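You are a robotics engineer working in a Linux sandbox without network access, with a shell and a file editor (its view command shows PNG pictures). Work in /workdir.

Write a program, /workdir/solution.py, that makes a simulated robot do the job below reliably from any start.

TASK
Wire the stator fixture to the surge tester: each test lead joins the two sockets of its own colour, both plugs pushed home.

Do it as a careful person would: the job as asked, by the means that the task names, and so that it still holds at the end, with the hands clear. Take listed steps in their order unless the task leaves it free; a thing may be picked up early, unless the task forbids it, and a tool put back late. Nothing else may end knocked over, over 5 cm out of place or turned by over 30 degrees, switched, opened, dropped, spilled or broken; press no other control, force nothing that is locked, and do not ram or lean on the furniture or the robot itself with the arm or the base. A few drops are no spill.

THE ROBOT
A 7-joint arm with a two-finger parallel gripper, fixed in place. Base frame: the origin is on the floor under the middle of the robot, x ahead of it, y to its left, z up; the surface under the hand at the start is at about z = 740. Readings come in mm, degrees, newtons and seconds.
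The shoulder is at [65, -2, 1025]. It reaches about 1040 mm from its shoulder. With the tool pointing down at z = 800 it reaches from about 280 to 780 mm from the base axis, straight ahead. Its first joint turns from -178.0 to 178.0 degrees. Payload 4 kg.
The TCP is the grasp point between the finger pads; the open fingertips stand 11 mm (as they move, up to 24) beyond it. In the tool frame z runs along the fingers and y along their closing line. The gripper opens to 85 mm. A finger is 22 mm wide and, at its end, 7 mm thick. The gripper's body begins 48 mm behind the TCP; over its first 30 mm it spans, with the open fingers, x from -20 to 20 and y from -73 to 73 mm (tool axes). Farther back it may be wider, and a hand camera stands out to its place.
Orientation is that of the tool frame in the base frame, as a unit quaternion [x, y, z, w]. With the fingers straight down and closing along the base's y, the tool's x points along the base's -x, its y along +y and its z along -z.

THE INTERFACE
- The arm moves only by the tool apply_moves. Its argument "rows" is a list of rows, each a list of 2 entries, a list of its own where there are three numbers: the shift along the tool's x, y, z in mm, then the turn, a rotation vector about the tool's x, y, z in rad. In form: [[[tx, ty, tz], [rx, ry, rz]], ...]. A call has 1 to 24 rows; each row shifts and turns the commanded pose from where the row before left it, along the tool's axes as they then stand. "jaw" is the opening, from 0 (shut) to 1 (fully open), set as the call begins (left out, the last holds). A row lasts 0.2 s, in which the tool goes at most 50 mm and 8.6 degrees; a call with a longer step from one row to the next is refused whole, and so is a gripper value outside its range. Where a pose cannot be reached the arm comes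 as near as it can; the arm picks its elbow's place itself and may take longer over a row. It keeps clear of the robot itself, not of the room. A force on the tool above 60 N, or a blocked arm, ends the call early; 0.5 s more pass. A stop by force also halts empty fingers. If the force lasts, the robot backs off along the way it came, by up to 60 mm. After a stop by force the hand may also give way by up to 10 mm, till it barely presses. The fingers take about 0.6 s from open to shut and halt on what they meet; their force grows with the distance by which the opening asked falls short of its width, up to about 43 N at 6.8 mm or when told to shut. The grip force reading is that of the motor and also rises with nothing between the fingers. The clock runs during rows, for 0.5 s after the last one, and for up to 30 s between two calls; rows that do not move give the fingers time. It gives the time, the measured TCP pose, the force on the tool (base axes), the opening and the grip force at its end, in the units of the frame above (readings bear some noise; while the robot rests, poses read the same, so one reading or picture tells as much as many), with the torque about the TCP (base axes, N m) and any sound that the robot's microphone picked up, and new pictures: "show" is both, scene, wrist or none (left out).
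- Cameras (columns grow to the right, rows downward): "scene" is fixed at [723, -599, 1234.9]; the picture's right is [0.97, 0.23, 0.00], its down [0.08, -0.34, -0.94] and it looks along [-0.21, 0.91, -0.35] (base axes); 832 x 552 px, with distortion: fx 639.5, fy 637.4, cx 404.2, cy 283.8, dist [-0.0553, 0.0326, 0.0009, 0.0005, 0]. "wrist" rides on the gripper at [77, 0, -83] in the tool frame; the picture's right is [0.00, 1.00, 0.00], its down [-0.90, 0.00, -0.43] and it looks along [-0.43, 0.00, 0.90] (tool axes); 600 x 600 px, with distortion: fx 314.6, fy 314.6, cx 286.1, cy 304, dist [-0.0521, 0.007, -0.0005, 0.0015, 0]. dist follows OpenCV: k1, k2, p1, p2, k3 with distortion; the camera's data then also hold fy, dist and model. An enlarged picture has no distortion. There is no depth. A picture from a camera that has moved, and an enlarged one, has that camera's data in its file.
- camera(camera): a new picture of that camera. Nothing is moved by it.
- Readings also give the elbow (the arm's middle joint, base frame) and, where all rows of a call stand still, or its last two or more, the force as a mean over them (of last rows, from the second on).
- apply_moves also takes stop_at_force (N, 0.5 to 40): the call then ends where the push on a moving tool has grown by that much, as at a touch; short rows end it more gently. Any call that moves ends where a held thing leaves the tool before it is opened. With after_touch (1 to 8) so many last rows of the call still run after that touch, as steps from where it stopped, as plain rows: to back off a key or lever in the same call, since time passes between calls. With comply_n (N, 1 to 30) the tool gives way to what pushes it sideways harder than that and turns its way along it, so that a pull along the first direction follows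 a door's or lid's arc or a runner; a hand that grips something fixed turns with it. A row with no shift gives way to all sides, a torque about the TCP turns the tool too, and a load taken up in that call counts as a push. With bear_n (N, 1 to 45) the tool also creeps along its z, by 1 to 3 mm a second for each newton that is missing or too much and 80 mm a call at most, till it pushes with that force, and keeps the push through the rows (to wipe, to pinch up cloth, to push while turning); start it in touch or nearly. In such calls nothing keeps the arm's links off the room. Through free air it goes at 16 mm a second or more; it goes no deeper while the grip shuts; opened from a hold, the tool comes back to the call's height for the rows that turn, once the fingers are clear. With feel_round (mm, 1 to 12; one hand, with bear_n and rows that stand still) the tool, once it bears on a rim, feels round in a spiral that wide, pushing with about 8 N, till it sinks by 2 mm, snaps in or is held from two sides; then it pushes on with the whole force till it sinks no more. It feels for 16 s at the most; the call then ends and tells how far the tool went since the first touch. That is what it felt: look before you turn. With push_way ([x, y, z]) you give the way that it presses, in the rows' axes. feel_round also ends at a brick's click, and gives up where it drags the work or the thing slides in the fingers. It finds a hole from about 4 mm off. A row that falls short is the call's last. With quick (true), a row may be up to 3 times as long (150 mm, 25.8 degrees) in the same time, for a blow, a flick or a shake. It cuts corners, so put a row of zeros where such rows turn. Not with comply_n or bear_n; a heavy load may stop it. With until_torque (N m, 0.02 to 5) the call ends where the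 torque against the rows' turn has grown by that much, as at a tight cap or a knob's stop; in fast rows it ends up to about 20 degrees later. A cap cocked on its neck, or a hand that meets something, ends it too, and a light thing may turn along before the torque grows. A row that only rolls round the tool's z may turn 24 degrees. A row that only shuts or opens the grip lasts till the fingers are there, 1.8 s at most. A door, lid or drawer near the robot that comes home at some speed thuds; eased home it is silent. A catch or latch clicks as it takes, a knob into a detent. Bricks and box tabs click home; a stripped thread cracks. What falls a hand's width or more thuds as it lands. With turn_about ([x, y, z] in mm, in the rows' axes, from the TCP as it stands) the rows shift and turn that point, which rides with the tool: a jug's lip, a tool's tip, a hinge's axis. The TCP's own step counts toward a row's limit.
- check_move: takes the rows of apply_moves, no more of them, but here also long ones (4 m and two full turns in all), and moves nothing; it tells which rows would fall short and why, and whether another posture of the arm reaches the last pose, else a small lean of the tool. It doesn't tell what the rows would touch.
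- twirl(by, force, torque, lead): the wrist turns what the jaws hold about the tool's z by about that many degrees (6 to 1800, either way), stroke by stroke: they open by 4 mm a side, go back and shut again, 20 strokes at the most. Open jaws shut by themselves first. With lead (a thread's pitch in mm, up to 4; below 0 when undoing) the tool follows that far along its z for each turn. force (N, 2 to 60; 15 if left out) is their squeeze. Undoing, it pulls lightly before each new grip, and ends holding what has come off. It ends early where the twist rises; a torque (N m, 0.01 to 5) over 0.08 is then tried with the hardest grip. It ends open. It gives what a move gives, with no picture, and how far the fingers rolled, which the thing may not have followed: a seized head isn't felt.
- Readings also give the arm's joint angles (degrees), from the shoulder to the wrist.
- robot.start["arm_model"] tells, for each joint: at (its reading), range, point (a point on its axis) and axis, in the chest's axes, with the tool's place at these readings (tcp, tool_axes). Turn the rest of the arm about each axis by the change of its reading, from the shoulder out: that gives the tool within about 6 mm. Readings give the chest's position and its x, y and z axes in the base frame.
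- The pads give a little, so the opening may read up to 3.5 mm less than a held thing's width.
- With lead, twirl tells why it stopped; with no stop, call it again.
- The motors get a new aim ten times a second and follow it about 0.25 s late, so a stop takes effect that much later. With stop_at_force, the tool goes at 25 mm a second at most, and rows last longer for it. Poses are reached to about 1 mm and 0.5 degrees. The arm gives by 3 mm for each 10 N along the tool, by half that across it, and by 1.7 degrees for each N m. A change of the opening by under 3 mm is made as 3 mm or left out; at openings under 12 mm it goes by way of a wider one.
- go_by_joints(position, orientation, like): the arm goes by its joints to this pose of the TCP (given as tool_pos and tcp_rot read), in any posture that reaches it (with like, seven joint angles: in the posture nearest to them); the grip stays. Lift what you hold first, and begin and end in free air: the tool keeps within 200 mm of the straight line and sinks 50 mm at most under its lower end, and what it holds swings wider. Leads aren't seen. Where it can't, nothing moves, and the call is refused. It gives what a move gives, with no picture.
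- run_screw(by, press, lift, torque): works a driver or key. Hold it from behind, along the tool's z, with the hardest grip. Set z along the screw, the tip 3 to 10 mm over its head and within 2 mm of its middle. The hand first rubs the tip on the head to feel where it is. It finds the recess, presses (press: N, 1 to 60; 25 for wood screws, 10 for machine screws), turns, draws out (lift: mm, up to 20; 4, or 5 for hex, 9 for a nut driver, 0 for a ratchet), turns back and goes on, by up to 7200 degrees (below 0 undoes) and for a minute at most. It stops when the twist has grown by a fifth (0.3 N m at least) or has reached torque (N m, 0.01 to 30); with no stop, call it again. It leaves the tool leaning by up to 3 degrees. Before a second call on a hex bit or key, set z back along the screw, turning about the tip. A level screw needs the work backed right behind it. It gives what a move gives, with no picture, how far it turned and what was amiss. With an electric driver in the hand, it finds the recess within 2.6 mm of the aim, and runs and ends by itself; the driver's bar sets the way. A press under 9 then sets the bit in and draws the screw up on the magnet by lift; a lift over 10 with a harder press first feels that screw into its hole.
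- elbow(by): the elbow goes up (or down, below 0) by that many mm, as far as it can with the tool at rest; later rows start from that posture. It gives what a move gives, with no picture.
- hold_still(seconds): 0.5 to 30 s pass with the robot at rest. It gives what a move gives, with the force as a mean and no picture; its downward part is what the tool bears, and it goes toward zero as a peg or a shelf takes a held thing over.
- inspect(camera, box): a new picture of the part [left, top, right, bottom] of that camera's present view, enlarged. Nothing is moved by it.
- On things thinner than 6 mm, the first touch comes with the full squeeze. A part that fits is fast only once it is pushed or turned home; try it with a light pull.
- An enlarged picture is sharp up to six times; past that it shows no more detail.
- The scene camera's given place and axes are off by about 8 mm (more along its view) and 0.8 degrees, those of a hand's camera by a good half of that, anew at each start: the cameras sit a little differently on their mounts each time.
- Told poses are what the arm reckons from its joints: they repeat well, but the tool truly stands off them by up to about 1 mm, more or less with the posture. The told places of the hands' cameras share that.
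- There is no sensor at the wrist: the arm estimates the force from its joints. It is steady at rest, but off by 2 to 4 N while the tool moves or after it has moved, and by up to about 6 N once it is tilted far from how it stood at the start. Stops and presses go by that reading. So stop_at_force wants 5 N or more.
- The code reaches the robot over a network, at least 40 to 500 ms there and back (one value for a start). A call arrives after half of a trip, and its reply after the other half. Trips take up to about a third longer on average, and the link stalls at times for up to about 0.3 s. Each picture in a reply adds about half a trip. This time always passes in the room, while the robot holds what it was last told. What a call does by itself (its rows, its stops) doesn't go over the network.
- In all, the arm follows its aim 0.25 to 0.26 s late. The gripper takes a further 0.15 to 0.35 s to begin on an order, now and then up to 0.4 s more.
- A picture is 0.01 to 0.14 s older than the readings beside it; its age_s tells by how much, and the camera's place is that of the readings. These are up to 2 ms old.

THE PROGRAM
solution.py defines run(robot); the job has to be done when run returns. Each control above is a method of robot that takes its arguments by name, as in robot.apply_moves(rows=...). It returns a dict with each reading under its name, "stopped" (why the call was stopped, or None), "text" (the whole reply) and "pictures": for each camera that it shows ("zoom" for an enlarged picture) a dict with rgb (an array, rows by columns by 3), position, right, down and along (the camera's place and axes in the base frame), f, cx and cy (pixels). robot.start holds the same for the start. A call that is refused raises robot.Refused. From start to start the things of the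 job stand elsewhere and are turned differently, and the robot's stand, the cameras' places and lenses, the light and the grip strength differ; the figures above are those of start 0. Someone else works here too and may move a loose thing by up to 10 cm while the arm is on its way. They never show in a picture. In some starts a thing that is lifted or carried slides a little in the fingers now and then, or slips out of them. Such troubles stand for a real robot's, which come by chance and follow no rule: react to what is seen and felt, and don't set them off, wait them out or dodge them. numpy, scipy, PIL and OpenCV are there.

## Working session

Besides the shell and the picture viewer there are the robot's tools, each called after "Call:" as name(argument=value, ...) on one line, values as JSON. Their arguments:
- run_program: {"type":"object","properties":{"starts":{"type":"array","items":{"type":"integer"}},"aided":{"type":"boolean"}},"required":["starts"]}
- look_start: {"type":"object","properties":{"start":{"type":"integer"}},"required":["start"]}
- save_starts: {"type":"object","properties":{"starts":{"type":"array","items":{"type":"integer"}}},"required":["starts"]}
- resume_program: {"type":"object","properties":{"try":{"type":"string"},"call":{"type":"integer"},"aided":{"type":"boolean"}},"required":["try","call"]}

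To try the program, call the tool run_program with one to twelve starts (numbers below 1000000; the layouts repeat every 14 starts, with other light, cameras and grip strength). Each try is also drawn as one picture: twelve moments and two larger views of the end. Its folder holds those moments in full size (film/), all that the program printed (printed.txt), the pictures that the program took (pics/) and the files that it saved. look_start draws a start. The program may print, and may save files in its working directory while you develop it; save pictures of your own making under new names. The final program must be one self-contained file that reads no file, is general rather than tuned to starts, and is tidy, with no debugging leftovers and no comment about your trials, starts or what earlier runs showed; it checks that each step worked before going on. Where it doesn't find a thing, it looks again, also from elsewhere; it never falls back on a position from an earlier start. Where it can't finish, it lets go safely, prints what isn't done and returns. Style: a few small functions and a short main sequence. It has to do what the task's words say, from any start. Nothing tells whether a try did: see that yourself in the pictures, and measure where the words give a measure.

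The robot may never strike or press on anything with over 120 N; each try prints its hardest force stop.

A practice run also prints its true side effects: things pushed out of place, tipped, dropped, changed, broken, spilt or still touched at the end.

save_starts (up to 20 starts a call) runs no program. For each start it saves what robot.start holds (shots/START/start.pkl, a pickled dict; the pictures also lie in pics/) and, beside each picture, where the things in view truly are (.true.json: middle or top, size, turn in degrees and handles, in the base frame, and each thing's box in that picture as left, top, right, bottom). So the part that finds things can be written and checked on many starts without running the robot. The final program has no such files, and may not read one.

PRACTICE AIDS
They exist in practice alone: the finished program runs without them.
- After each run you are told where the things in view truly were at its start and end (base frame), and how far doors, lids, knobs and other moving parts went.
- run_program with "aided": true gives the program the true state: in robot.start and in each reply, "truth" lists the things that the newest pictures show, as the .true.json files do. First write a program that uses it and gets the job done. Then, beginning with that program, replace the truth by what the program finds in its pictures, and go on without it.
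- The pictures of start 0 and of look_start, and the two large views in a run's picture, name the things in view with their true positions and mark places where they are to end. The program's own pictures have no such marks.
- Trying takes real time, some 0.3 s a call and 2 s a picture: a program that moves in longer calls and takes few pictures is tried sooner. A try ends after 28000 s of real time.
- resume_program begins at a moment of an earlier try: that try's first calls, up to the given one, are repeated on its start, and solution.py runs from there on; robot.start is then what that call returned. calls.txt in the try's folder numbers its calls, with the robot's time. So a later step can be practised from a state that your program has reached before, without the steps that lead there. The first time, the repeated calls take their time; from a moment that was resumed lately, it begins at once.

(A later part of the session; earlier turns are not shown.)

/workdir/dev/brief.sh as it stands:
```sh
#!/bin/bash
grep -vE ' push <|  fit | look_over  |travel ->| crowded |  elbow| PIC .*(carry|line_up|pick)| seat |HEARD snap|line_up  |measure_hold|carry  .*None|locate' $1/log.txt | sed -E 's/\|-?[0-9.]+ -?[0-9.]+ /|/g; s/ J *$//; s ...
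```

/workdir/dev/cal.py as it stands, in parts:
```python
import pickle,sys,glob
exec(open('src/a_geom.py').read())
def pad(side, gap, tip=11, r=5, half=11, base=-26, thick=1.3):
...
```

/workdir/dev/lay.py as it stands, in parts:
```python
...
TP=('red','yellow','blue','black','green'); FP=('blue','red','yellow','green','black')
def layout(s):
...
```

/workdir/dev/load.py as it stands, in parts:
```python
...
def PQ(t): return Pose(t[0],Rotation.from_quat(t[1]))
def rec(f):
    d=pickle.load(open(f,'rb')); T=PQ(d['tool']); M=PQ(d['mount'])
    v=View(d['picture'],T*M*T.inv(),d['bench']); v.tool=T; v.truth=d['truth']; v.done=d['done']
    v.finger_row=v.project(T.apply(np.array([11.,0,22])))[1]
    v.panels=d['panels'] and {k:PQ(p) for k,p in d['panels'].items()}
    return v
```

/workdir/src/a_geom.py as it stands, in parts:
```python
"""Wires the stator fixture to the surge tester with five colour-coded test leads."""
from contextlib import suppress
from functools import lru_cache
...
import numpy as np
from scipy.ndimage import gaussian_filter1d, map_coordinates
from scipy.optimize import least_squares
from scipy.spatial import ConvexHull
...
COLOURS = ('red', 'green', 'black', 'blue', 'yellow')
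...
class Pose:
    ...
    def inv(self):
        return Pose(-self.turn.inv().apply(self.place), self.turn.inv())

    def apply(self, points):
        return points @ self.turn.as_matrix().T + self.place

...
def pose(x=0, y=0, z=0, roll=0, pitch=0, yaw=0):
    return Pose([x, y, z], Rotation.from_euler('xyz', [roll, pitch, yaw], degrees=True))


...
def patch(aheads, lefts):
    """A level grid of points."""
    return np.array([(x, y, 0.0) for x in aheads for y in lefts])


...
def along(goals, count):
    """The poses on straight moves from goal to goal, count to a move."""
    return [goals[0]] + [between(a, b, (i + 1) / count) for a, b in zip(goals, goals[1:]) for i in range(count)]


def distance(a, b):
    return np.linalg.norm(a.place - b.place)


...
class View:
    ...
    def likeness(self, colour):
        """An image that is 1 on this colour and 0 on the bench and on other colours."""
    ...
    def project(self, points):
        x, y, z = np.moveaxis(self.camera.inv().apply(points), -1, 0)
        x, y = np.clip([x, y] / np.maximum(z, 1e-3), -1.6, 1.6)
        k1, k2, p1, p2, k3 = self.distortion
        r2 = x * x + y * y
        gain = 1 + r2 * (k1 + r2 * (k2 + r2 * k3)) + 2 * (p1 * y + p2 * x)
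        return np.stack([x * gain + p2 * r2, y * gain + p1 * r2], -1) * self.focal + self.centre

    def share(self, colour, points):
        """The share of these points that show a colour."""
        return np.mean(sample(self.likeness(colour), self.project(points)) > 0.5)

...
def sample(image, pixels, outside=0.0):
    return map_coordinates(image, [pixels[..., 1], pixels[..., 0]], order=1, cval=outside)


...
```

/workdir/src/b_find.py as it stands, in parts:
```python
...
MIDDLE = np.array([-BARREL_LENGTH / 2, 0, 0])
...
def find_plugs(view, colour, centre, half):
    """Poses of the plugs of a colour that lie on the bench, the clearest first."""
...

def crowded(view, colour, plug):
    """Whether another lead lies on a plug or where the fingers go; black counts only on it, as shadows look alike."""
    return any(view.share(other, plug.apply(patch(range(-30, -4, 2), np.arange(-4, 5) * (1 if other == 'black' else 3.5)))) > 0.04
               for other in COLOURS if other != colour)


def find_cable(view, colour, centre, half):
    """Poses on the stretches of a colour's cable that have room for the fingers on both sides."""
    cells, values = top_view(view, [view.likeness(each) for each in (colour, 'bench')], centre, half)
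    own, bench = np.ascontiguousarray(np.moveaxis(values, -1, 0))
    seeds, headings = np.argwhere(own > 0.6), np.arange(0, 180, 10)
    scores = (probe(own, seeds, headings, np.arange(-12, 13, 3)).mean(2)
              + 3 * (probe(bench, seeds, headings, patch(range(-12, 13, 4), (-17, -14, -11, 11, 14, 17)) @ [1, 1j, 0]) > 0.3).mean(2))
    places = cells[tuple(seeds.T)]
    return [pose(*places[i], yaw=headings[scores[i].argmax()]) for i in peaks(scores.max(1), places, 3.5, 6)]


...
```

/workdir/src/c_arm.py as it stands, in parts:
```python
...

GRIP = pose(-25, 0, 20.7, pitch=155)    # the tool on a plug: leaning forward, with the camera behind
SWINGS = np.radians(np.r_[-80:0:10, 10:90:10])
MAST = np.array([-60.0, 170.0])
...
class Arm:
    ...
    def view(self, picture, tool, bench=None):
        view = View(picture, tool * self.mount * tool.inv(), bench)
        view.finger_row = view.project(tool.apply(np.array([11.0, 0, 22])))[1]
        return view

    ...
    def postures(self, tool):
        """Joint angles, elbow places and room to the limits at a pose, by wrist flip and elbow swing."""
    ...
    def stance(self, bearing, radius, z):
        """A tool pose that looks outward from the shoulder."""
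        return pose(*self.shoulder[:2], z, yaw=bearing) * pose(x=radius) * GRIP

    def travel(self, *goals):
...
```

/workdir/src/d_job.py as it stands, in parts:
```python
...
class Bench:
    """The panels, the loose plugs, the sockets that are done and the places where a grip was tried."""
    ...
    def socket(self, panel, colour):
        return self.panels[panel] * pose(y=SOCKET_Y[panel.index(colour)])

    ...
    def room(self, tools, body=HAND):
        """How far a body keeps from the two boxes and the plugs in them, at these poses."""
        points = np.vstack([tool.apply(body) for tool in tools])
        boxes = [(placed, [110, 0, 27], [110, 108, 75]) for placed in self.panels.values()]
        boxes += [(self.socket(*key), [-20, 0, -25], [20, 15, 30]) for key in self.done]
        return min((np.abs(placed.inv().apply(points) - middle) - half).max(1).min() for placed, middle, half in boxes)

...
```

View /workdir/v/m.png

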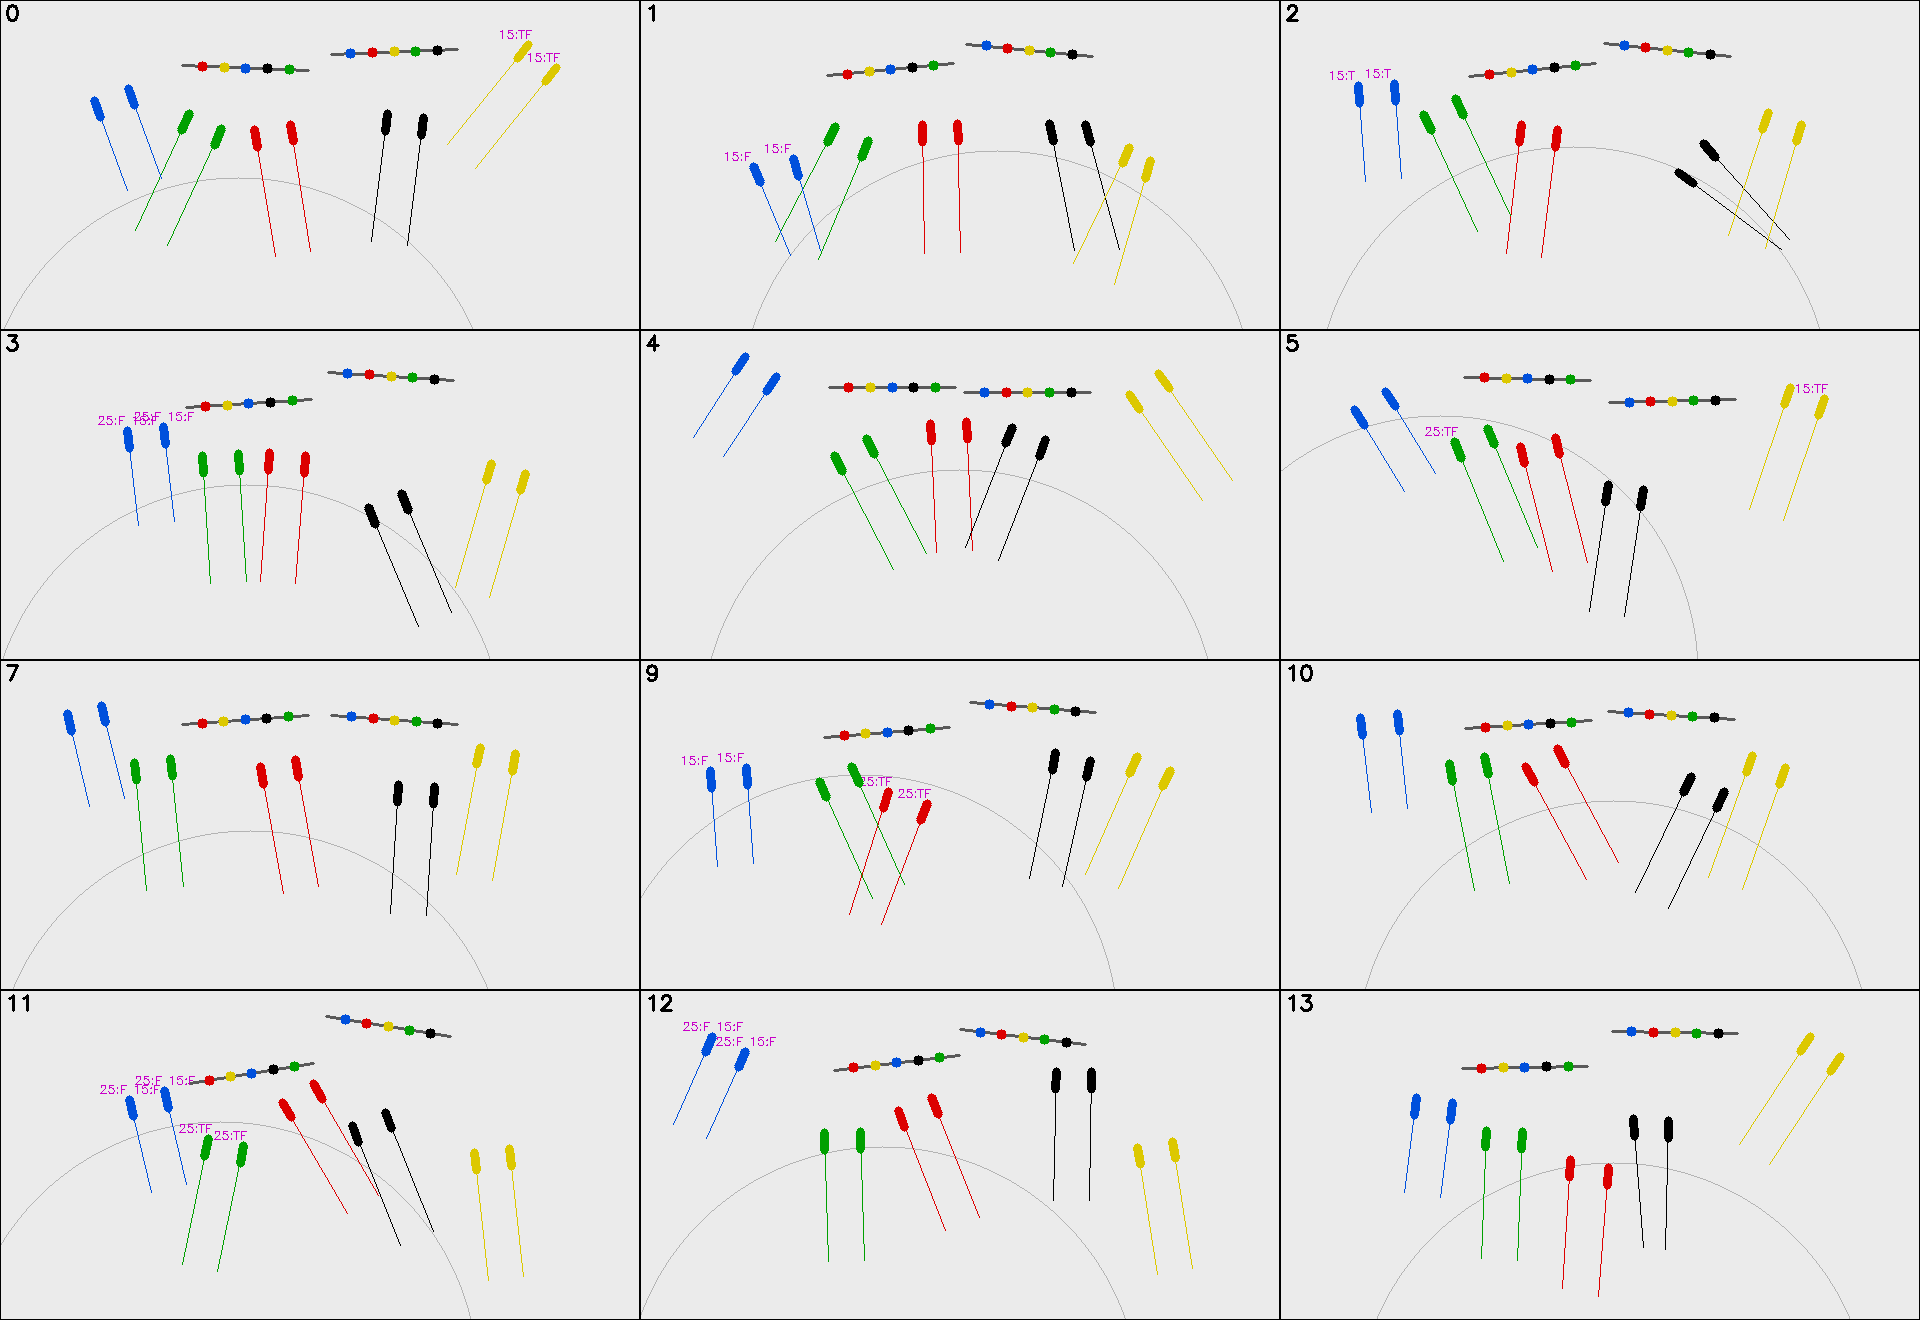

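```bash
cd /workdir && python - <<'E'
import json,glob
for s in (0,7):
    for t in json.load(open(sorted(glob.glob(f'shots/{s}/pics/*scene*.true.json'))[0]))['things']:
        if 'lead' in t['name'] or 'tester' in t['name'] or 'fixture' in t['name']: print(s,{k:v for k,v in t.items() if k!='box'})
E
dev/brief.sh runs/014_start0 130 | grep -vE 'PIC|go_by' | sed -n 1,60p; grep ' seat ' runs/014_start7/log.txt runs/014_start2/log.txt | cut -d' ' -f3- | tr '\n' ';'
```

```text
0 {'name': 'blue test lead', 'centre': [242.0, 443.0, 744.0], 'corners': [[235.0, 372.0, 744.0], [306.0, 513.0, 746.0], [251.0, 537.0, 746.0], [196.0, 395.0, 747.0]], 'top_z': 747.0}
0 {'name': 'green test lead', 'centre': [259.0, 372.0, 744.0], 'corners': [[353.0, 378.0, 746.0], [331.0, 433.0, 747.0], [187.0, 368.0, 742.0], [208.0, 323.0, 742.0]], 'top_z': 747.0}
0 {'name': 'red test lead', 'centre': [381.0, 233.0, 743.0], 'corners': [[361.0, 164.0, 742.0], [456.0, 289.0, 746.0], [407.0, 323.0, 746.0], [323.0, 194.0, 742.0]], 'top_z': 746.0}
0 {'name': 'black test lead', 'centre': [530.0, 119.0, 743.0], 'corners': [[618.0, 153.0, 746.0], [579.0, 199.0, 746.0], [463.0, 92.0, 742.0], [497.0, 56.0, 742.0]], 'top_z': 746.0}
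0 {'name': 'yellow test lead', 'centre': [736.0, 99.0, 743.0], 'corners': [[828.0, 82.0, 746.0], [820.0, 141.0, 746.0], [666.0, 112.0, 742.0], [671.0, 67.0, 742.0]], 'top_z': 746.0}
0 {'name': 'surge tester', 'centre': [529.0, 482.0, 815.0], 'size': [210.0, 120.0, 150.0], 'yaw': -45.0, 'tilt': 0, 'foot_top_z': [740.0, 890.0]}
7 {'name': 'blue test lead', 'centre': [286.0, 517.0, 743.0], 'corners': [[264.0, 449.0, 742.0], [363.0, 572.0, 746.0], [314.0, 607.0, 746.0], [230.0, 481.0, 742.0]], 'top_z': 746.0}
7 {'name': 'green test lead', 'centre': [282.0, 386.0, 743.0], 'corners': [[256.0, 320.0, 742.0], [365.0, 430.0, 746.0], [322.0, 472.0, 746.0], [219.0, 353.0, 742.0]], 'top_z': 746.0}
7 {'name': 'red test lead', 'centre': [422.0, 218.0, 743.0], 'corners': [[401.0, 151.0, 742.0], [501.0, 268.0, 746.0], [454.0, 306.0, 746.0], [361.0, 183.0, 742.0]], 'top_z': 746.0}
7 {'name': 'black test lead', 'centre': [521.0, 41.0, 743.0], 'corners': [[611.0, 71.0, 746.0], [575.0, 118.0, 746.0], [453.0, 18.0, 742.0], [485.0, -20.0, 742.0]], 'top_z': 746.0}
7 {'name': 'yellow test lead', 'centre': [646.0, -12.0, 743.0], 'corners': [[738.0, 6.0, 746.0], [708.0, 58.0, 746.0], [576.0, -27.0, 742.0], [593.0, -65.0, 742.0]], 'top_z': 746.0}
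 15.3 c10 survey -> 
 15.3 c11 check row 1 (row 1: joint 1 at its end (1 is at the shoulder); short by 31.0 mm and 1.0 degrees; another posture of the 
 39.1 c24 choose red [<477.2 320.1 746.4|55.4>(1.48, 0.96) <427.3 353.5 746.4|55.3>(1.48, 0.94)] -> [<427.3 353.5 746.4|55.3>(1.48
 50.9 c34 pick red <427.3 353.5 746.4|55.3>(1.48, 0.94) T -> <-14.7 0.5 29.1|179.9> J [-6, 84, -87, 122, 109, 73, 116]
 76.8 c53 push_home <435.6 491.3 788.1|44.9> <-15.0 0.1 28.8|179.8> -> True
 82.6 c58 choose red [<493.0 311.2 746.4|0.9>(1.45, 0.94)] -> [<493.0 311.2 746.4|0.9>(1.45, 0.94) F]
 93.0 c65 pick red <493.0 311.2 746.4|0.9>(1.45, 0.94) F -> <-13.3 0.4 29.9|-179.9> J [6, 75, -76, 111, 103, 84, 62]
 121.8 c85 push_home <658.7 316.0 787.6|48.5> <-12.5 0.2 29.8|-179.5> -> True
 127.4 c90 choose black [<607.0 223.5 746.5|40.6>(1.42, 0.6) <645.0 177.4 746.5|40.6>(1.29, 0.56)] -> [<645.0 177.4 746.5|40.6>(1.
 140.6 c100 pick black <645.0 177.4 746.5|40.6>(1.29, 0.56) F -> <-13.4 -0.4 29.2|-179.8> J [-19, 58, -48, 100, 72, 26, 152]
 168.5 c121 push_home <739.8 244.7 788.0|48.8> <-14.8 0.3 29.7|179.9> -> True
 175.6 c127 choose black [<594.3 250.6 746.5|85.8>(1.4, 0.62)] -> [<594.3 250.6 746.5|85.8>(1.4, 0.62) T]
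 194.8 c132 pick SETBACK the plug is not where it was seen <592.4 226.1 822.4|-93.9> [-24.20 77.00 -83.70 86.00 -114.90 -62.40 28.
 208.4 c143 inspect_work -> None
 212.1 c146 choose black [<594.0 250.8 746.5|86.1>(1.4, 0.62)] -> [<594.0 250.8 746.5|86.1>(1.4, 0.62) T]
 222.7 c154 pick black <594.0 250.8 746.5|86.1>(1.4, 0.62) T -> <-13.4 0.2 28.9|179.9> J [-23, 96, -101, 87, -93, -77, 24]
 255.1 c176 push_home <511.6 414.7 788.0|45.0> <-12.9 0.4 27.8|179.5> -> True
 260.2 c181 choose green [<387.6 392.2 746.4|21.5>(1.47, 0.94) <365.1 447.3 746.4|22.1>(1.46, 0.94)] -> [<387.6 392.2 746.4|21.5>(
 268.7 c188 pick green <387.6 392.2 746.4|21.5>(1.47, 0.94) T -> <-14.5 0.0 29.7|-180.0> J [31, 52, -45, 118, -84, -47, -122]
 297.5 c207 push_home <537.2 389.2 788.1|45.1> <-13.3 0.2 28.4|179.9> -> True
 302.9 c212 choose green [<381.5 503.6 746.4|68.2>(1.38, 0.96)] -> None
 310.2 c217 towing <362.2 453.3 743.5|70.0> <362.2 333.3 743.5|46.7> 160 0 <359.7 445.5 766.3|-110.1> 2.80 [-2.4, 0.7, 2.9]
 319.5 c218 tow green <381.5 503.6 746.4|68.2>(1.38, 0.96) -> None
 324.5 c223 choose green [<360.1 399.4 746.4|85.3>(1.26, 0.85)] -> None
 324.5 c223 tow SETBACK no plug lies so that it can be taken <357.2 466.4 956.6|-122.7> [13.20 50.10 -82.00 99.50 -108.40 -62.60 -
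 333.3 c233 inspect_work -> None
 337.8 c236 choose green [<360.1 401.2 746.5|85.1>(1.48, 0.94)] -> None
 347.1 c242 towing <357.7 351.4 743.5|90.0> <397.7 271.4 743.5|46.7> 180 0 <357.3 351.2 766.0|-89.8> 2.80 [-0.9, 0.9, -0.4]
 356.1 c243 tow green <360.1 401.2 746.5|85.1>(1.48, 0.94) -> None
 361.3 c248 choose green [<426.8 317.5 746.4|51.2>(1.38, 0.94)] -> [<426.8 317.5 746.4|51.2>(1.38, 0.94) F]
 371.1 c256 pick green <426.8 317.5 746.4|51.2>(1.38, 0.94) F -> <-14.7 0.7 29.8|-179.8> J [8, 47, -40, 127, -59, -23, -100]
 403.3 c274 push_home <712.1 267.8 787.8|48.5> <-12.9 0.2 26.0|-179.8> -> True
 409.8 c279 choose blue [<354.1 333.2 746.4|133.9>(1.47, 0.9) <444.1 389.3 746.4|117.6>(1.48, 0.88)] -> [<354.1 333.2 746.4|133.9>
 419.9 c287 pick blue <354.1 333.2 746.4|133.9>(1.47, 0.9) T -> <-14.1 0.0 29.7|180.0> J [32, 46, 4, 105, -40, 45, -41]
 448.1 c309 push_home <486.0 440.0 788.0|44.9> <-14.1 0.4 29.4|-179.8> -> True
 453.9 c314 choose blue [<444.5 400.9 746.5|128.0>(1.39, 0.75)] -> None
 461.6 c319 towing <460.6 350.0 743.4|90.0> <360.6 330.0 743.4|46.8> 160 0 <460.1 341.9 766.3|-89.9> 2.80 [-1.1, -0.3, 5.2]
 461.6 c320 STOP apply_moves stopped in row 2: the force on the tool changed by as much as was asked; the commanded pose now lies 
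 463.5 c320 tow SETBACK the arm was held up <458.4 334.0 775.8|-89.3> [44.90 44.90 23.20 104.50 -60.60 39.40 -68.10] 2.80
 463.5 c321 STOP apply_moves stopped in row 1: the force on the tool changed by as much as was asked; the commanded pose now lies 
 466.0 c322 put_down -> None
 476.1 c332 inspect_work -> None
 479.8 c335 choose blue [<442.8 404.8 746.5|130.1>(1.37, 0.71)] -> None
 489.4 c340 towing <460.3 363.1 743.4|90.0> <360.3 323.1 743.4|46.9> 160 0 <460.6 354.4 766.2|-89.9> 2.50 [-1.9, -1.3, 5.4]
 489.4 c341 STOP apply_moves stopped in row 2: the force on the tool changed by as much as was asked; the commanded pose now lies 
 491.0 c341 tow SETBACK the arm was held up <458.6 348.9 772.9|-89.4> [45.10 45.60 21.50 102.60 -58.80 38.80 -71.60] 2.50
 491.0 c342 STOP apply_moves stopped in row 1: the force on the tool changed by as much as was asked; the commanded pose now lies 
 493.5 c343 put_down -> None
 503.6 c353 inspect_work -> None
 507.8 c356 choose blue [<432.2 400.7 746.4|134.5>(1.31, 0.85)] -> None
 516.9 c361 towing <462.6 353.6 743.4|90.0> <362.6 333.6 743.4|46.9> 160 0 <462.6 344.7 766.1|-89.9> 2.80 [-1.6, 0.8, 4.3]
 516.9 c362 STOP apply_moves stopped in row 2: the force on the tool changed by as much as was asked; the commanded pose now lies 
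 518.7 c362 tow SETBACK the arm was held up <457.2 338.1 774.6|-89.6> [43.90 44.80 20.90 103.80 -58.10 38.30 -71.00] 2.50
 518.7 c363 STOP apply_moves stopped in row 1: the force on the tool changed by as much as was asked; the commanded pose now lies 
 521.2 c364 put_down -> None
 530.6 c374 inspect_work -> None
 534.7 c377 choose blue [<423.6 401.5 746.5|136.9>(1.35, 0.77)] -> None
 546.3 c382 towing <461.6 362.0 743.4|100.0> <361.6 322.0 743.4|47.0> 160 0 <465.6 354.2 766.8|-79.8> 3.20 [-0.8, -0.7, 4.3]
 546.3 c383 STOP apply_moves stopped in row 8: the force on the tool changed by as much as was asked; the commanded pose now lies 
 552.2 c383 tow SETBACK the arm was held up <418.5 338.3 821.6|-109.0> [55.00 35.00 26.40 114.40 -60.50 30.40 -91.20] 3.20
c71 seat T red -1.50 0.58 True;c71 seat T yellow None 0.01 False;c71 seat T blue None 0.00 False;c71 seat T black None 0.06 False;c71 seat T green None 0.00 False;c75 seat F blue None 0.00 False;c75 seat F red None 0.01 False;c75 seat F yellow None 0.00 False;c75 seat F green None 0.00 False;c75 seat F black None 0.04 False;c395 seat T red -2.00 0.58 True;c395 seat T yellow -2.50 0.61 True;c395 seat T blue -2.75 0.58 True;c395 seat T black -2.00 0.72 True;c395 seat T green -2.50 0.58 True;c399 seat F blue -2.75 0.55 True;c399 seat F red -1.00 0.53 True;c399 seat F yellow -2.25 0.62 True;c399 seat F green -2.50 0.61 True;c399 seat F black -1.75 0.72 True;c92 seat F blue None 0.00 False;c92 seat F red 4.75 0.53 False;c111 seat F yellow None 0.01 False;c111 seat F green None 0.00 False;c111 seat F black None 0.06 False;c115 seat T red -2.00 0.60 True;c115 seat T yellow None 0.01 False;c115 seat T blue None 0.00 False;c115 seat T black None 0.09 False;c115 seat T green None 0.00 False;c280 seat F blue None 0.00 False;c280 seat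 F red -1.25 0.57 True;c280 seat F yellow None 0.01 False;c280 seat F green -2.00 0.62 True;c280 seat F black -2.00 0.76 True;c284 seat T red -2.00 0.58 True;c284 seat T yellow None 0.01 False;c284 seat T blue None 0.00 False;c284 seat T black -1.75 0.58 True;c284 seat T green -2.50 0.62 True;c425 seat F blue -2.25 0.60 True;c425 seat F red -1.50 0.57 True;c425 seat F yellow -2.25 0.63 True;c425 seat F green -2.25 0.62 True;c425 seat F black -1.50 0.76 True;c429 seat T red -1.75 0.61 True;c429 seat T yellow -2.00 0.62 True;c429 seat T blue -2.00 0.56 True;c429 seat T black -1.00 0.74 True;c429 seat T green -2.25 0.61 True;
```

```bash
cd /workdir && cat > /tmp/t12.py <<'E'
exec(open('/workdir/dev/lay.py').read())
import os
L={}
for s in range(14):
    arm,panels,plugs=layout(s)
    L[s]=({k:(p.place,p.turn.as_quat()) for k,p in panels.items()},{c:[(p.place,p.turn.as_quat()) for p in v] for c,v in plugs.items()})
    if len(panels)<2: continue
    b=Bench({TP:panels[TP],FP:panels[FP]})
    S_=b.socket(FP,'blue'); corner=S_.inv().apply(panels[TP].apply(np.array([0,-105.,0])))
    S2=b.socket(TP,'green'); c2=S2.inv().apply(panels[FP].apply(np.array([0,105.,0])))
    out=[]
    for tilt in (25,15):
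        G=pose(-15,0,-1)*pose(pitch=180-tilt)*pose(z=-24)
        for roll in (0,20):
            out.append(round(b.room(along([S_*pose(-40,0,65)*pose(roll=roll)*G,S_*pose(-40)*pose(roll=roll)*G,S_*pose(-10)*pose(roll=roll)*G],6))))
    print(s,'tester corner from F-blue',corner.round()[:2],'fixture corner from T-green',c2.round()[:2],out)
pickle.dump(L,open('/workdir/dev/layouts.pkl','wb'))
for tilt in (25,15,5):
    G=pose(-15,0,-1)*pose(pitch=180-tilt)*pose(z=-24)
    print(tilt,[(z,[r for r in range(250,900,10) if arm.postures(pose(*arm.shoulder[:2],z,yaw=20)*pose(x=r)*G)[2].max()>4][::1000],[r for r in range(250,900,10) if arm.postures(pose(*arm.shoulder[:2],z,yaw=20)*pose(x=r)*G)[2].max()>4][-1:]) for z in (746,800,936,1050,1190)])
E
python /tmp/t12.py
```

```text
0 tester corner from F-blue [-26.  71.] fixture corner from T-green [ 29. -69.] [15, 15, 3, -4]
1 tester corner from F-blue [-35.  52.] fixture corner from T-green [ 31. -59.] [4, 13, -9, -4]
2 tester corner from F-blue [-35.  45.] fixture corner from T-green [ 32. -52.] [-2, 12, -11, -4]
3 tester corner from F-blue [-47.  57.] fixture corner from T-green [ 44. -63.] [-4, 15, -12, -4]
4 tester corner from F-blue [ 8. 49.] fixture corner from T-green [ -8. -49.] [15, 15, 8, -4]
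5 tester corner from F-blue [38. 63.] fixture corner from T-green [-36. -65.] [15, 15, 8, -4]
7 tester corner from F-blue [-3. 72.] fixture corner from T-green [ -3. -72.] [15, 15, 8, -4]
9 tester corner from F-blue [-43.  63.] fixture corner from T-green [ 38. -69.] [0, 15, -6, -4]
10 tester corner from F-blue [-17.  61.] fixture corner from T-green [ 14. -62.] [12, 15, 8, -4]
11 tester corner from F-blue [-80.  41.] fixture corner from T-green [ 74. -65.] [-15, 1, -21, -4]
12 tester corner from F-blue [-43.  31.] fixture corner from T-green [ 42. -41.] [-13, 3, -13, -4]
13 tester corner from F-blue [-59.  72.] fixture corner from T-green [ 57. -74.] [1, 15, 1, -4]
25 [(746, [430], [880]), (800, [410], [870]), (936, [320], [840]), (1050, [250], [800]), (1190, [250], [710])]
15 [(746, [370], [820]), (800, [350], [820]), (936, [250], [780]), (1050, [250], [730]), (1190, [250], [630])]
5 [(746, [310], [760]), (800, [290], [760]), (936, [250], [720]), (1050, [250], [670]), (1190, [250], [550])]
```

```bash
cd /workdir && cat > /tmp/t13.py <<'E'
exec(open('/workdir/dev/lay.py').read())
L=pickle.load(open('/workdir/dev/layouts.pkl','rb'))
H=np.array([(x, side * y, z) for side in (-1, 1) for x, y, z in [
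    (-11, 16, 22), (11, 16, 22), (-11,17,-10),(11,17,-10),(-14, 41, -25), (14, 41, -25), (-11, 53, -45), (11, 53, -45),(-9, 65, -66), (9, 65, -66), (-30,43,-80),(30,43,-80),(0, 50, -110),
    (96, 25, -80), (96, 25, -110), (76, 45, -136), (-57, 17, -76), (-57, 17, -116)]], float)
for s in (1,2,3,9,11,12,13):
    panels={k:PQ(v) for k,v in L[s][0].items()}
    b=Bench({TP:panels[TP],FP:panels[FP]}); b.done={(TP,'green'),(FP,'red')}
    S_=b.socket(FP,'blue'); txt=''
    for tilt in (15,25,35):
        G=pose(-15,0,-1)*pose(pitch=180-tilt)*pose(z=-24)
        txt+=' | %d:'%tilt+str([round(b.room(along([S_*pose(-40,0,65)*pose(roll=roll)*G,S_*pose(-40)*pose(roll=roll)*G,S_*pose(0)*pose(roll=roll)*G],6),H[H[:,2]<0])) for roll in (0,10,20,30)])
    print(s,txt)
E
python /tmp/t13.py; ls runs/014_start2/film | head -20; dev/brief.sh runs/014_start2 120 | grep -E 'pick blue|push_home|STOP' | tail -8
```

```text
1  | 15:[-8, 2, -4, -14] | 25:[-1, 7, 6, 6] | 35:[7, 12, 8, 4]
2  | 15:[-9, -4, -4, -14] | 25:[-2, 1, 6, 6] | 35:[2, 9, 8, 4]
3  | 15:[-9, 4, -4, -14] | 25:[-4, 5, 6, 6] | 35:[1, 12, 8, 4]
9  | 15:[-4, 4, -4, -14] | 25:[1, 7, 6, 6] | 35:[7, 12, 8, 4]
11  | 15:[-20, -9, -4, -14] | 25:[-20, -9, 3, 6] | 35:[-21, -10, 1, 4]
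12  | 15:[-20, -9, -4, -14] | 25:[-14, -11, 1, 6] | 35:[-10, -3, 3, 4]
13  | 15:[4, 4, -4, -14] | 25:[4, 7, 6, 6] | 35:[4, 12, 8, 4]
00_0s.png
01_22s.png
02_60s.png
03_83s.png
04_116s.png
05_145s.png
06_207s.png
07_262s.png
08_334s.png
09_427s.png
10_590s.png
11_681s.png
 425.4 c272 STOP apply_moves stopped in row 1: the held thing left the tool; the commanded pose is now the measured one 
 428.8 c274 STOP apply_moves stopped in row 1: the force on the tool changed by as much as was asked; the commanded pose
 490.8 c316 push_home <621.6 254.8 788.2|32.4> <-14.7 -0.4 29.0|-179.9> -> True
 552.7 c351 push_home <426.9 431.4 788.2|44.8> <-14.7 -0.5 29.0|-179.7> -> True
 570.0 c363 pick blue <289.7 572.3 746.5|43.1>(1.45, 0.88) T -> <-14.2 -0.9 29.0|-180.0> J [62, 50, -22, 99, -108, -30, 
 608.9 c384 push_home <452.3 405.7 788.2|44.9> <-15.0 -0.3 30.7|179.7> -> True
 624.3 c396 pick blue <250.0 521.8 746.4|95.3>(1.39, 0.88) F -> <-13.3 -0.7 29.0|-179.9> J [36, 50, -38, 111, -106, -13,
 670.2 c419 push_home <583.0 315.7 787.9|32.4> <-13.6 -0.5 29.3|179.9> -> True
```

```bash
cd /workdir && mkdir -p dev/src_014 && cp src/*.py dev/src_014/ && python - <<'E'
import re
p='src/c_arm.py'; s=open(p).read()
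s=s.replace("GRIP = pose(-25, 0, 20.7, pitch=155)    # the tool on a plug: leaning forward, with the camera behind\n",
"# The tool on a plug: leaning forward, with the camera behind; the steeper grip reaches nearer to the robot.\n"
"GRIP, STEEP_GRIP = (pose(-15, 0, -1, pitch=180 - tilt) * pose(z=-24) for tilt in (25, 15))\n")
s=s.replace("pose(x=radius) * GRIP\n","pose(x=radius) * (GRIP if radius > 420 else STEEP_GRIP)\n")
open(p,'w').write(s)
p='src/b_find.py'; s=open(p).read()
a=s.index('def crowded'); b=s.index('def find_cable')
s=s[:a]+'''def clutter(view, colour, plug, rear, front):
    """How much of a stretch along a plug shows other leads, or its own cable where the fingers go."""
    middle, sides = (plug.apply(patch(range(rear, front), lefts)) for lefts in (range(-8, 9, 2), np.r_[-16:-9:2, 10:17:2]))
    return sum(view.share(other, sides) + (other != colour) * view.share(other, middle) for other in COLOURS)


'''+s[b:]
open(p,'w').write(s)
E
cat > /tmp/t14.py <<'E'
exec(open('/workdir/dev/load.py').read())
import re
for d in sorted(glob.glob('/workdir/runs/014_*')):
    log=open(d+'/log.txt').read().split('\n'); last=None
    for i,l in enumerate(log):
        m=re.search(r'choose (\w+) .*-> \[<(\S+) (\S+) (\S+)\|(\S+) (\S+) (\S+)>',l)
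        if m: last=(m[1],pose(*map(float,m.groups()[1:])))
        m=re.search(r'PIC (p\d+_w)',l)
        if m and last:
            v=rec(d+'/'+m[1]+'.pkl'); c,p=last; last=None
            f=[e for e in find_plugs(v,c,p.apply(MIDDLE),60) if distance(e,p)<15]
            q=f[0] if f else p
            print(d[-6:],m[1],c,f and f[0].info,'d %.1f'%distance(p,q),[round(clutter(v,c,q,-28-b,-2-b),2) for b in (0,15,30)],round(clutter(v,c,q,-28,35),3))
E
python /tmp/t14.py
```

```text
(no output)
```

```bash
cd /workdir && grep -m3 -A3 ' choose ' runs/014_start0/log.txt | cut -c1-260 | head -12; ls runs/014_start0 | sed -E 's/p[0-9]+//' | sort | uniq -c
```

```text
  39.1 c24 choose   red [<477.2 320.1 746.4|-0.0 0.0 55.4>(1.48, 0.96) <427.3 353.5 746.4|-0.0 0.1 55.3>(1.48, 0.94)] -> [<427.3 353.5 746.4|-0.0 0.1 55.3>(1.48, 0.94) T] J 
  42.3 c26 travel -> None J [-9, 67, -107, 111, 81, 81, 127]
  44.1 c28 PIC p011_pick
  44.1 c28   fit <-0.7 -0.6 -0.2|-0.0 0.3 1.6> [0.9, 0.58]
--
  82.6 c58 choose   red [<493.0 311.2 746.4|-0.0 0.0 0.9>(1.45, 0.94)] -> [<493.0 311.2 746.4|-0.0 0.0 0.9>(1.45, 0.94) F] J 
  86.9 c60 travel -> None J [2, 59, -93, 101, 83, 93, 77]
  89.0 c62 PIC p015_pick
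  89.0 c62   fit <-2.9 0.5 -0.3|0.0 0.3 0.7> [0.9, 0.56]
--
 127.4 c90 choose   black [<607.0 223.5 746.5|0.0 0.0 40.6>(1.42, 0.6) <645.0 177.4 746.5|0.0 0.1 40.6>(1.29, 0.56)] -> [<645.0 177.4 746.5|0.0 0.1 40.6>(1.29, 0.56) F] J 
 130.2 c93   elbow None 229.15 [-27.10 45.00 -65.40 90.40 44.90 47.50 174.00]
      9 _carry.jpg
      9 _carry.pkl
     76 _hover.jpg
     76 _hover.pkl
     30 _inspect_work.jpg
     30 _inspect_work.pkl
      9 _line_up.jpg
      9 _line_up.pkl
     10 _pick.jpg
     10 _pick.pkl
      3 _w.jpg
      3 _w.pkl
      1 calls.txt
      1 film
      1 film.png
      1 log.txt
      1 pics
      1 printed.txt
      1 solution.py
```

```bash
cd /workdir && sed -i 's/p\\d+_w)/p\\d+_pick)/; s/choose (\\w+)/choose +(\\w+)/' /tmp/t14.py && python /tmp/t14.py
```

```text
start0 p011_pick red (1.54, 0.9) d 1.0 [np.float64(0.01), np.float64(0.09), np.float64(0.09)] 0.009
start0 p015_pick red (1.57, 0.9) d 1.2 [np.float64(0.04), np.float64(0.11), np.float64(0.08)] 0.022
start0 p019_pick black (1.42, 0.88) d 1.1 [np.float64(0.0), np.float64(0.0), np.float64(0.0)] 0.005
start0 p023_pick black (1.5, 0.85) d 1.6 [np.float64(0.0), np.float64(0.0), np.float64(0.0)] 0.0
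start0 p029_pick black (1.49, 0.83) d 1.3 [np.float64(0.0), np.float64(0.0), np.float64(0.0)] 0.0
start0 p033_pick green (1.48, 0.9) d 1.2 [np.float64(0.0), np.float64(0.0), np.float64(0.0)] 0.0
start0 p044_pick green (1.39, 0.9) d 3.7 [np.float64(0.04), np.float64(0.01), np.float64(0.1)] 0.295
start0 p048_pick blue (1.35, 0.9) d 1.8 [np.float64(0.0), np.float64(0.0), np.float64(0.0)] 0.002
start0 p072_pick yellow (1.52, 0.9) d 1.4 [np.float64(0.0), np.float64(0.05), np.float64(0.04)] 0.0
start0 p076_pick yellow (1.56, 0.9) d 0.7 [np.float64(0.0), np.float64(0.06), np.float64(0.05)] 0.002
start2 p007_pick red (1.46, 0.9) d 0.8 [np.float64(0.0), np.float64(0.08), np.float64(0.14)] 0.004
start2 p011_pick red (1.45, 0.9) d 0.9 [np.float64(0.0), np.float64(0.07), np.float64(0.06)] 0.004
start2 p019_pick black (1.41, 0.9) d 2.6 [np.float64(0.0), np.float64(0.0), np.float64(0.0)] 0.0
start2 p023_pick black (1.39, 0.88) d 2.1 [np.float64(0.0), np.float64(0.0), np.float64(0.0)] 0.0
start2 p027_pick green (1.47, 0.9) d 0.7 [np.float64(0.0), np.float64(0.0), np.float64(0.0)] 0.0
start2 p032_pick green (1.5, 0.9) d 0.5 [np.float64(0.0), np.float64(0.0), np.float64(0.0)] 0.002
start2 p036_pick yellow (1.49, 0.9) d 0.5 [np.float64(0.0), np.float64(0.06), np.float64(0.06)] 0.004
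start2 p042_pick yellow (1.51, 0.9) d 0.8 [np.float64(0.0), np.float64(0.05), np.float64(0.04)] 0.004
start2 p046_pick yellow (1.52, 0.9) d 1.6 [np.float64(0.0), np.float64(0.04), np.float64(0.04)] 0.002
start2 p050_pick blue (1.45, 0.9) d 1.1 [np.float64(0.0), np.float64(0.0), np.float64(0.0)] 0.0
start2 p054_pick blue (1.41, 0.9) d 0.7 [np.float64(0.0), np.float64(0.0), np.float64(0.0)] 0.0
start7 p007_pick red (1.39, 0.9) d 1.2 [np.float64(0.0), np.float64(0.09), np.float64(0.1)] 0.007
start7 p011_pick red (1.48, 0.9) d 1.3 [np.float64(0.0), np.float64(0.09), np.float64(0.09)] 0.014
start7 p017_pick red (1.38, 0.9) d 1.5 [np.float64(0.0), np.float64(0.09), np.float64(0.12)] 0.005
start7 p021_pick black (1.42, 0.88) d 1.9 [np.float64(0.0), np.float64(0.0), np.float64(0.0)] 0.0
start7 p025_pick black (1.44, 0.94) d 1.5 [np.float64(0.0), np.float64(0.0), np.float64(0.0)] 0.0
start7 p029_pick green (1.48, 0.9) d 1.7 [np.float64(0.0), np.float64(0.0), np.float64(0.0)] 0.0
start7 p033_pick green (1.44, 0.9) d 0.4 [np.float64(0.0), np.float64(0.0), np.float64(0.0)] 0.0
start7 p037_pick yellow (1.57, 0.9) d 1.6 [np.float64(0.0), np.float64(0.07), np.float64(0.07)] 0.005
start7 p041_pick yellow (1.49, 0.9) d 0.9 [np.float64(0.0), np.float64(0.04), np.float64(0.06)] 0.002
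start7 p045_pick blue (1.37, 0.9) d 0.6 [np.float64(0.0), np.float64(0.0), np.float64(0.0)] 0.0
start7 p049_pick blue (1.42, 0.9) d 1.7 [np.float64(0.0), np.float64(0.0), np.float64(0.0)] 0.0
start9 p010_pick red (1.52, 0.9) d 0.7 [np.float64(0.02), np.float64(0.09), np.float64(0.12)] 0.019
start9 p016_pick red (1.41, 0.92) d 0.5 [np.float64(0.01), np.float64(0.08), np.float64(0.09)] 0.513
start9 p020_pick black (1.48, 0.73) d 1.0 [np.float64(0.0), np.float64(0.0), np.float64(0.0)] 0.011
start9 p026_pick black (1.47, 0.85) d 1.9 [np.float64(0.0), np.float64(0.0), np.float64(0.0)] 0.0
start9 p032_pick black (1.43, 0.79) d 7.9 [np.float64(0.0), np.float64(0.0), np.float64(0.0)] 0.0
start9 p036_pick black (1.39, 0.79) d 1.1 [np.float64(0.0), np.float64(0.0), np.float64(0.0)] 0.002
start9 p043_pick black (1.47, 0.69) d 0.8 [np.float64(0.0), np.float64(0.0), np.float64(0.0)] 0.0
start9 p047_pick green (1.52, 0.9) d 0.5 [np.float64(0.0), np.float64(0.0), np.float64(0.0)] 0.0
start9 p068_pick green [] d 0.0 [np.float64(0.28), np.float64(0.26), np.float64(0.26)] 0.326
start9 p074_pick green [] d 0.0 [np.float64(0.28), np.float64(0.27), np.float64(0.26)] 0.322
start9 p080_pick yellow (1.53, 0.9) d 1.3 [np.float64(0.01), np.float64(0.06), np.float64(0.05)] 0.009
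start9 p084_pick yellow (1.5, 0.92) d 2.6 [np.float64(0.0), np.float64(0.07), np.float64(0.07)] 0.002
start9 p088_pick blue (1.49, 0.71) d 1.8 [np.float64(0.0), np.float64(0.02), np.float64(0.02)] 0.0
start9 p092_pick blue (1.36, 0.92) d 0.7 [np.float64(0.0), np.float64(0.0), np.float64(0.0)] 0.0
```

```bash
cd /workdir && cat > dev/masks.py <<'E'
exec(open('/workdir/dev/load.py').read())
BGR=dict(red=(0,0,220),green=(0,160,0),black=(0,0,0),blue=(220,80,0),yellow=(0,200,220))
top,bot=[],[]
for a in sys.argv[1:]:
    d,n=a.split(':'); v=rec(glob.glob('/workdir/runs/%s/p%03d_*.pkl'%(d,int(n)))[0])
    I=np.ascontiguousarray(v.picture['rgb'][...,::-1]); I=np.clip(I*(150/max(60,np.percentile(I,70))),0,255).astype(np.uint8)
    M=np.full_like(I,230)
    for c in COLOURS: M[v.likeness(c)>.5]=BGR[c]
    top.append(cv2.resize(I[::-1,::-1],(300,300),interpolation=cv2.INTER_AREA)); bot.append(cv2.resize(M[::-1,::-1],(300,300),interpolation=cv2.INTER_AREA))
cv2.imwrite('/workdir/v/m.png',np.vstack([np.hstack(top),np.hstack(bot)]))
E
python dev/masks.py 014_start0:15 014_start0:72 014_start0:44 014_start9:16 014_start9:68
```

```text
(no output)
```

View /workdir/v/m.png

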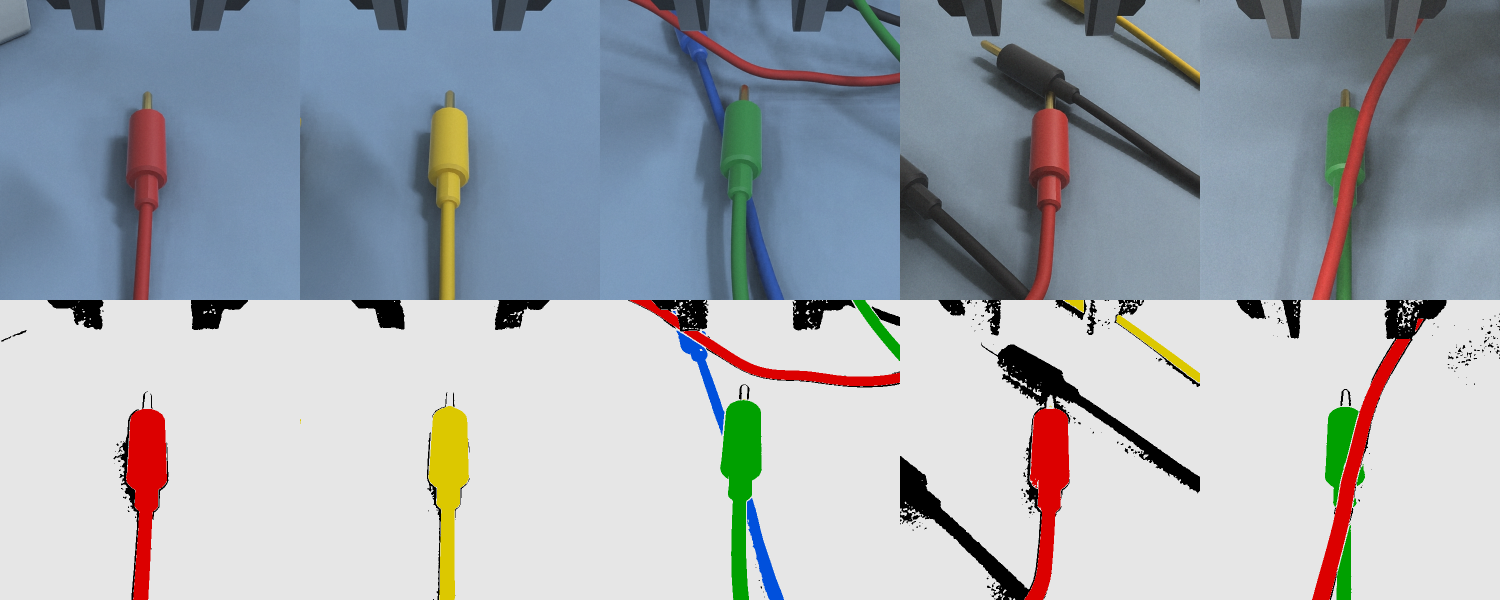

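```bash
cd /workdir && python - <<'E'
p='src/b_find.py'; s=open(p).read()
a=s.index('def clutter'); b=s.index('def find_cable')
s=s[:a]+'''def clutter(view, colour, plug, rear, front):
    """The area of a stretch along a plug that shows other leads on it, or any lead where the fingers go."""
    lefts = np.arange(-17, 18)
    pixels = view.project(plug.apply(patch(range(rear, front), lefts))).reshape(-1, len(lefts), 2)
    seen = {each: minimum_filter(sample(view.likeness(each), pixels), 3) > 0.5 for each in COLOURS}
    return sum(seen[each][:, (abs(lefts) > 9) | (abs(lefts) < 6) & (each != colour)].sum() for each in COLOURS)


'''+s[b:]
open(p,'w').write(s)
p='src/a_geom.py'; s=open(p).read()
s=s.replace("map_coordinates\n","map_coordinates, minimum_filter\n",1).replace("from contextlib import suppress","from contextlib import contextmanager, suppress")
open(p,'w').write(s)
E
sed -i 's/\[round(clutter(v,c,q,-28-b,-2-b),2) for b in (0,15,30)\],round(clutter(v,c,q,-28,35),3))/[int(clutter(v,c,q,-28-b,-2-b)) for b in (0,15,30)],clutter(v,c,q,-28,35),end=" ; ")/; s/f and f\[0\].info,.d %.1f.%distance(p,q),//; s/print(d\[-6:\],m\[1\],/print(d[-1:],m[1][1:4],/' /tmp/t14.py && python /tmp/t14.py
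```

```text
0 011 red [0, 0, 0] 0 ; 0 015 red [0, 0, 1] 0 ; 0 019 black [0, 0, 0] 0 ; 0 023 black [0, 0, 0] 0 ; 0 029 black [0, 0, 0] 0 ; 0 033 green [0, 0, 0] 0 ; 0 044 green [0, 0, 6] 116 ; 0 048 blue [0, 0, 0] 0 ; 0 072 yellow [0, 0, 0] 0 ; 0 076 yellow [0, 0, 0] 0 ; 2 007 red [0, 0, 0] 0 ; 2 011 red [0, 0, 1] 0 ; 2 019 black [0, 0, 0] 0 ; 2 023 black [0, 0, 0] 0 ; 2 027 green [0, 0, 0] 0 ; 2 032 green [0, 0, 0] 0 ; 2 036 yellow [0, 0, 0] 0 ; 2 042 yellow [0, 0, 0] 0 ; 2 046 yellow [0, 0, 0] 0 ; 2 050 blue [0, 0, 0] 0 ; 2 054 blue [0, 0, 0] 0 ; 7 007 red [0, 0, 1] 0 ; 7 011 red [0, 0, 1] 0 ; 7 017 red [0, 0, 1] 0 ; 7 021 black [0, 0, 0] 0 ; 7 025 black [0, 0, 0] 0 ; 7 029 green [0, 0, 0] 0 ; 7 033 green [0, 0, 0] 0 ; 7 037 yellow [0, 0, 0] 0 ; 7 041 yellow [0, 0, 0] 0 ; 7 045 blue [0, 0, 0] 0 ; 7 049 blue [0, 0, 0] 0 ; 9 010 red [0, 0, 0] 0 ; 9 016 red [0, 2, 11] 260 ; 9 020 black [0, 0, 0] 0 ; 9 026 black [0, 0, 0] 0 ; 9 032 black [0, 0, 0] 0 ; 9 036 black [0, 0, 0] 0 ; 9 043 black [0, 0, 0] 0 ; 9 047 green [0, 0, 0] 0 ; 9 068 green [55, 60, 60] 127 ; 9 074 green [60, 60, 58] 130 ; 9 080 yellow [0, 0, 0] 0 ; 9 084 yellow [0, 0, 0] 0 ; 9 088 blue [0, 0, 0] 0 ; 9 092 blue [0, 0, 0] 0 ; 
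```

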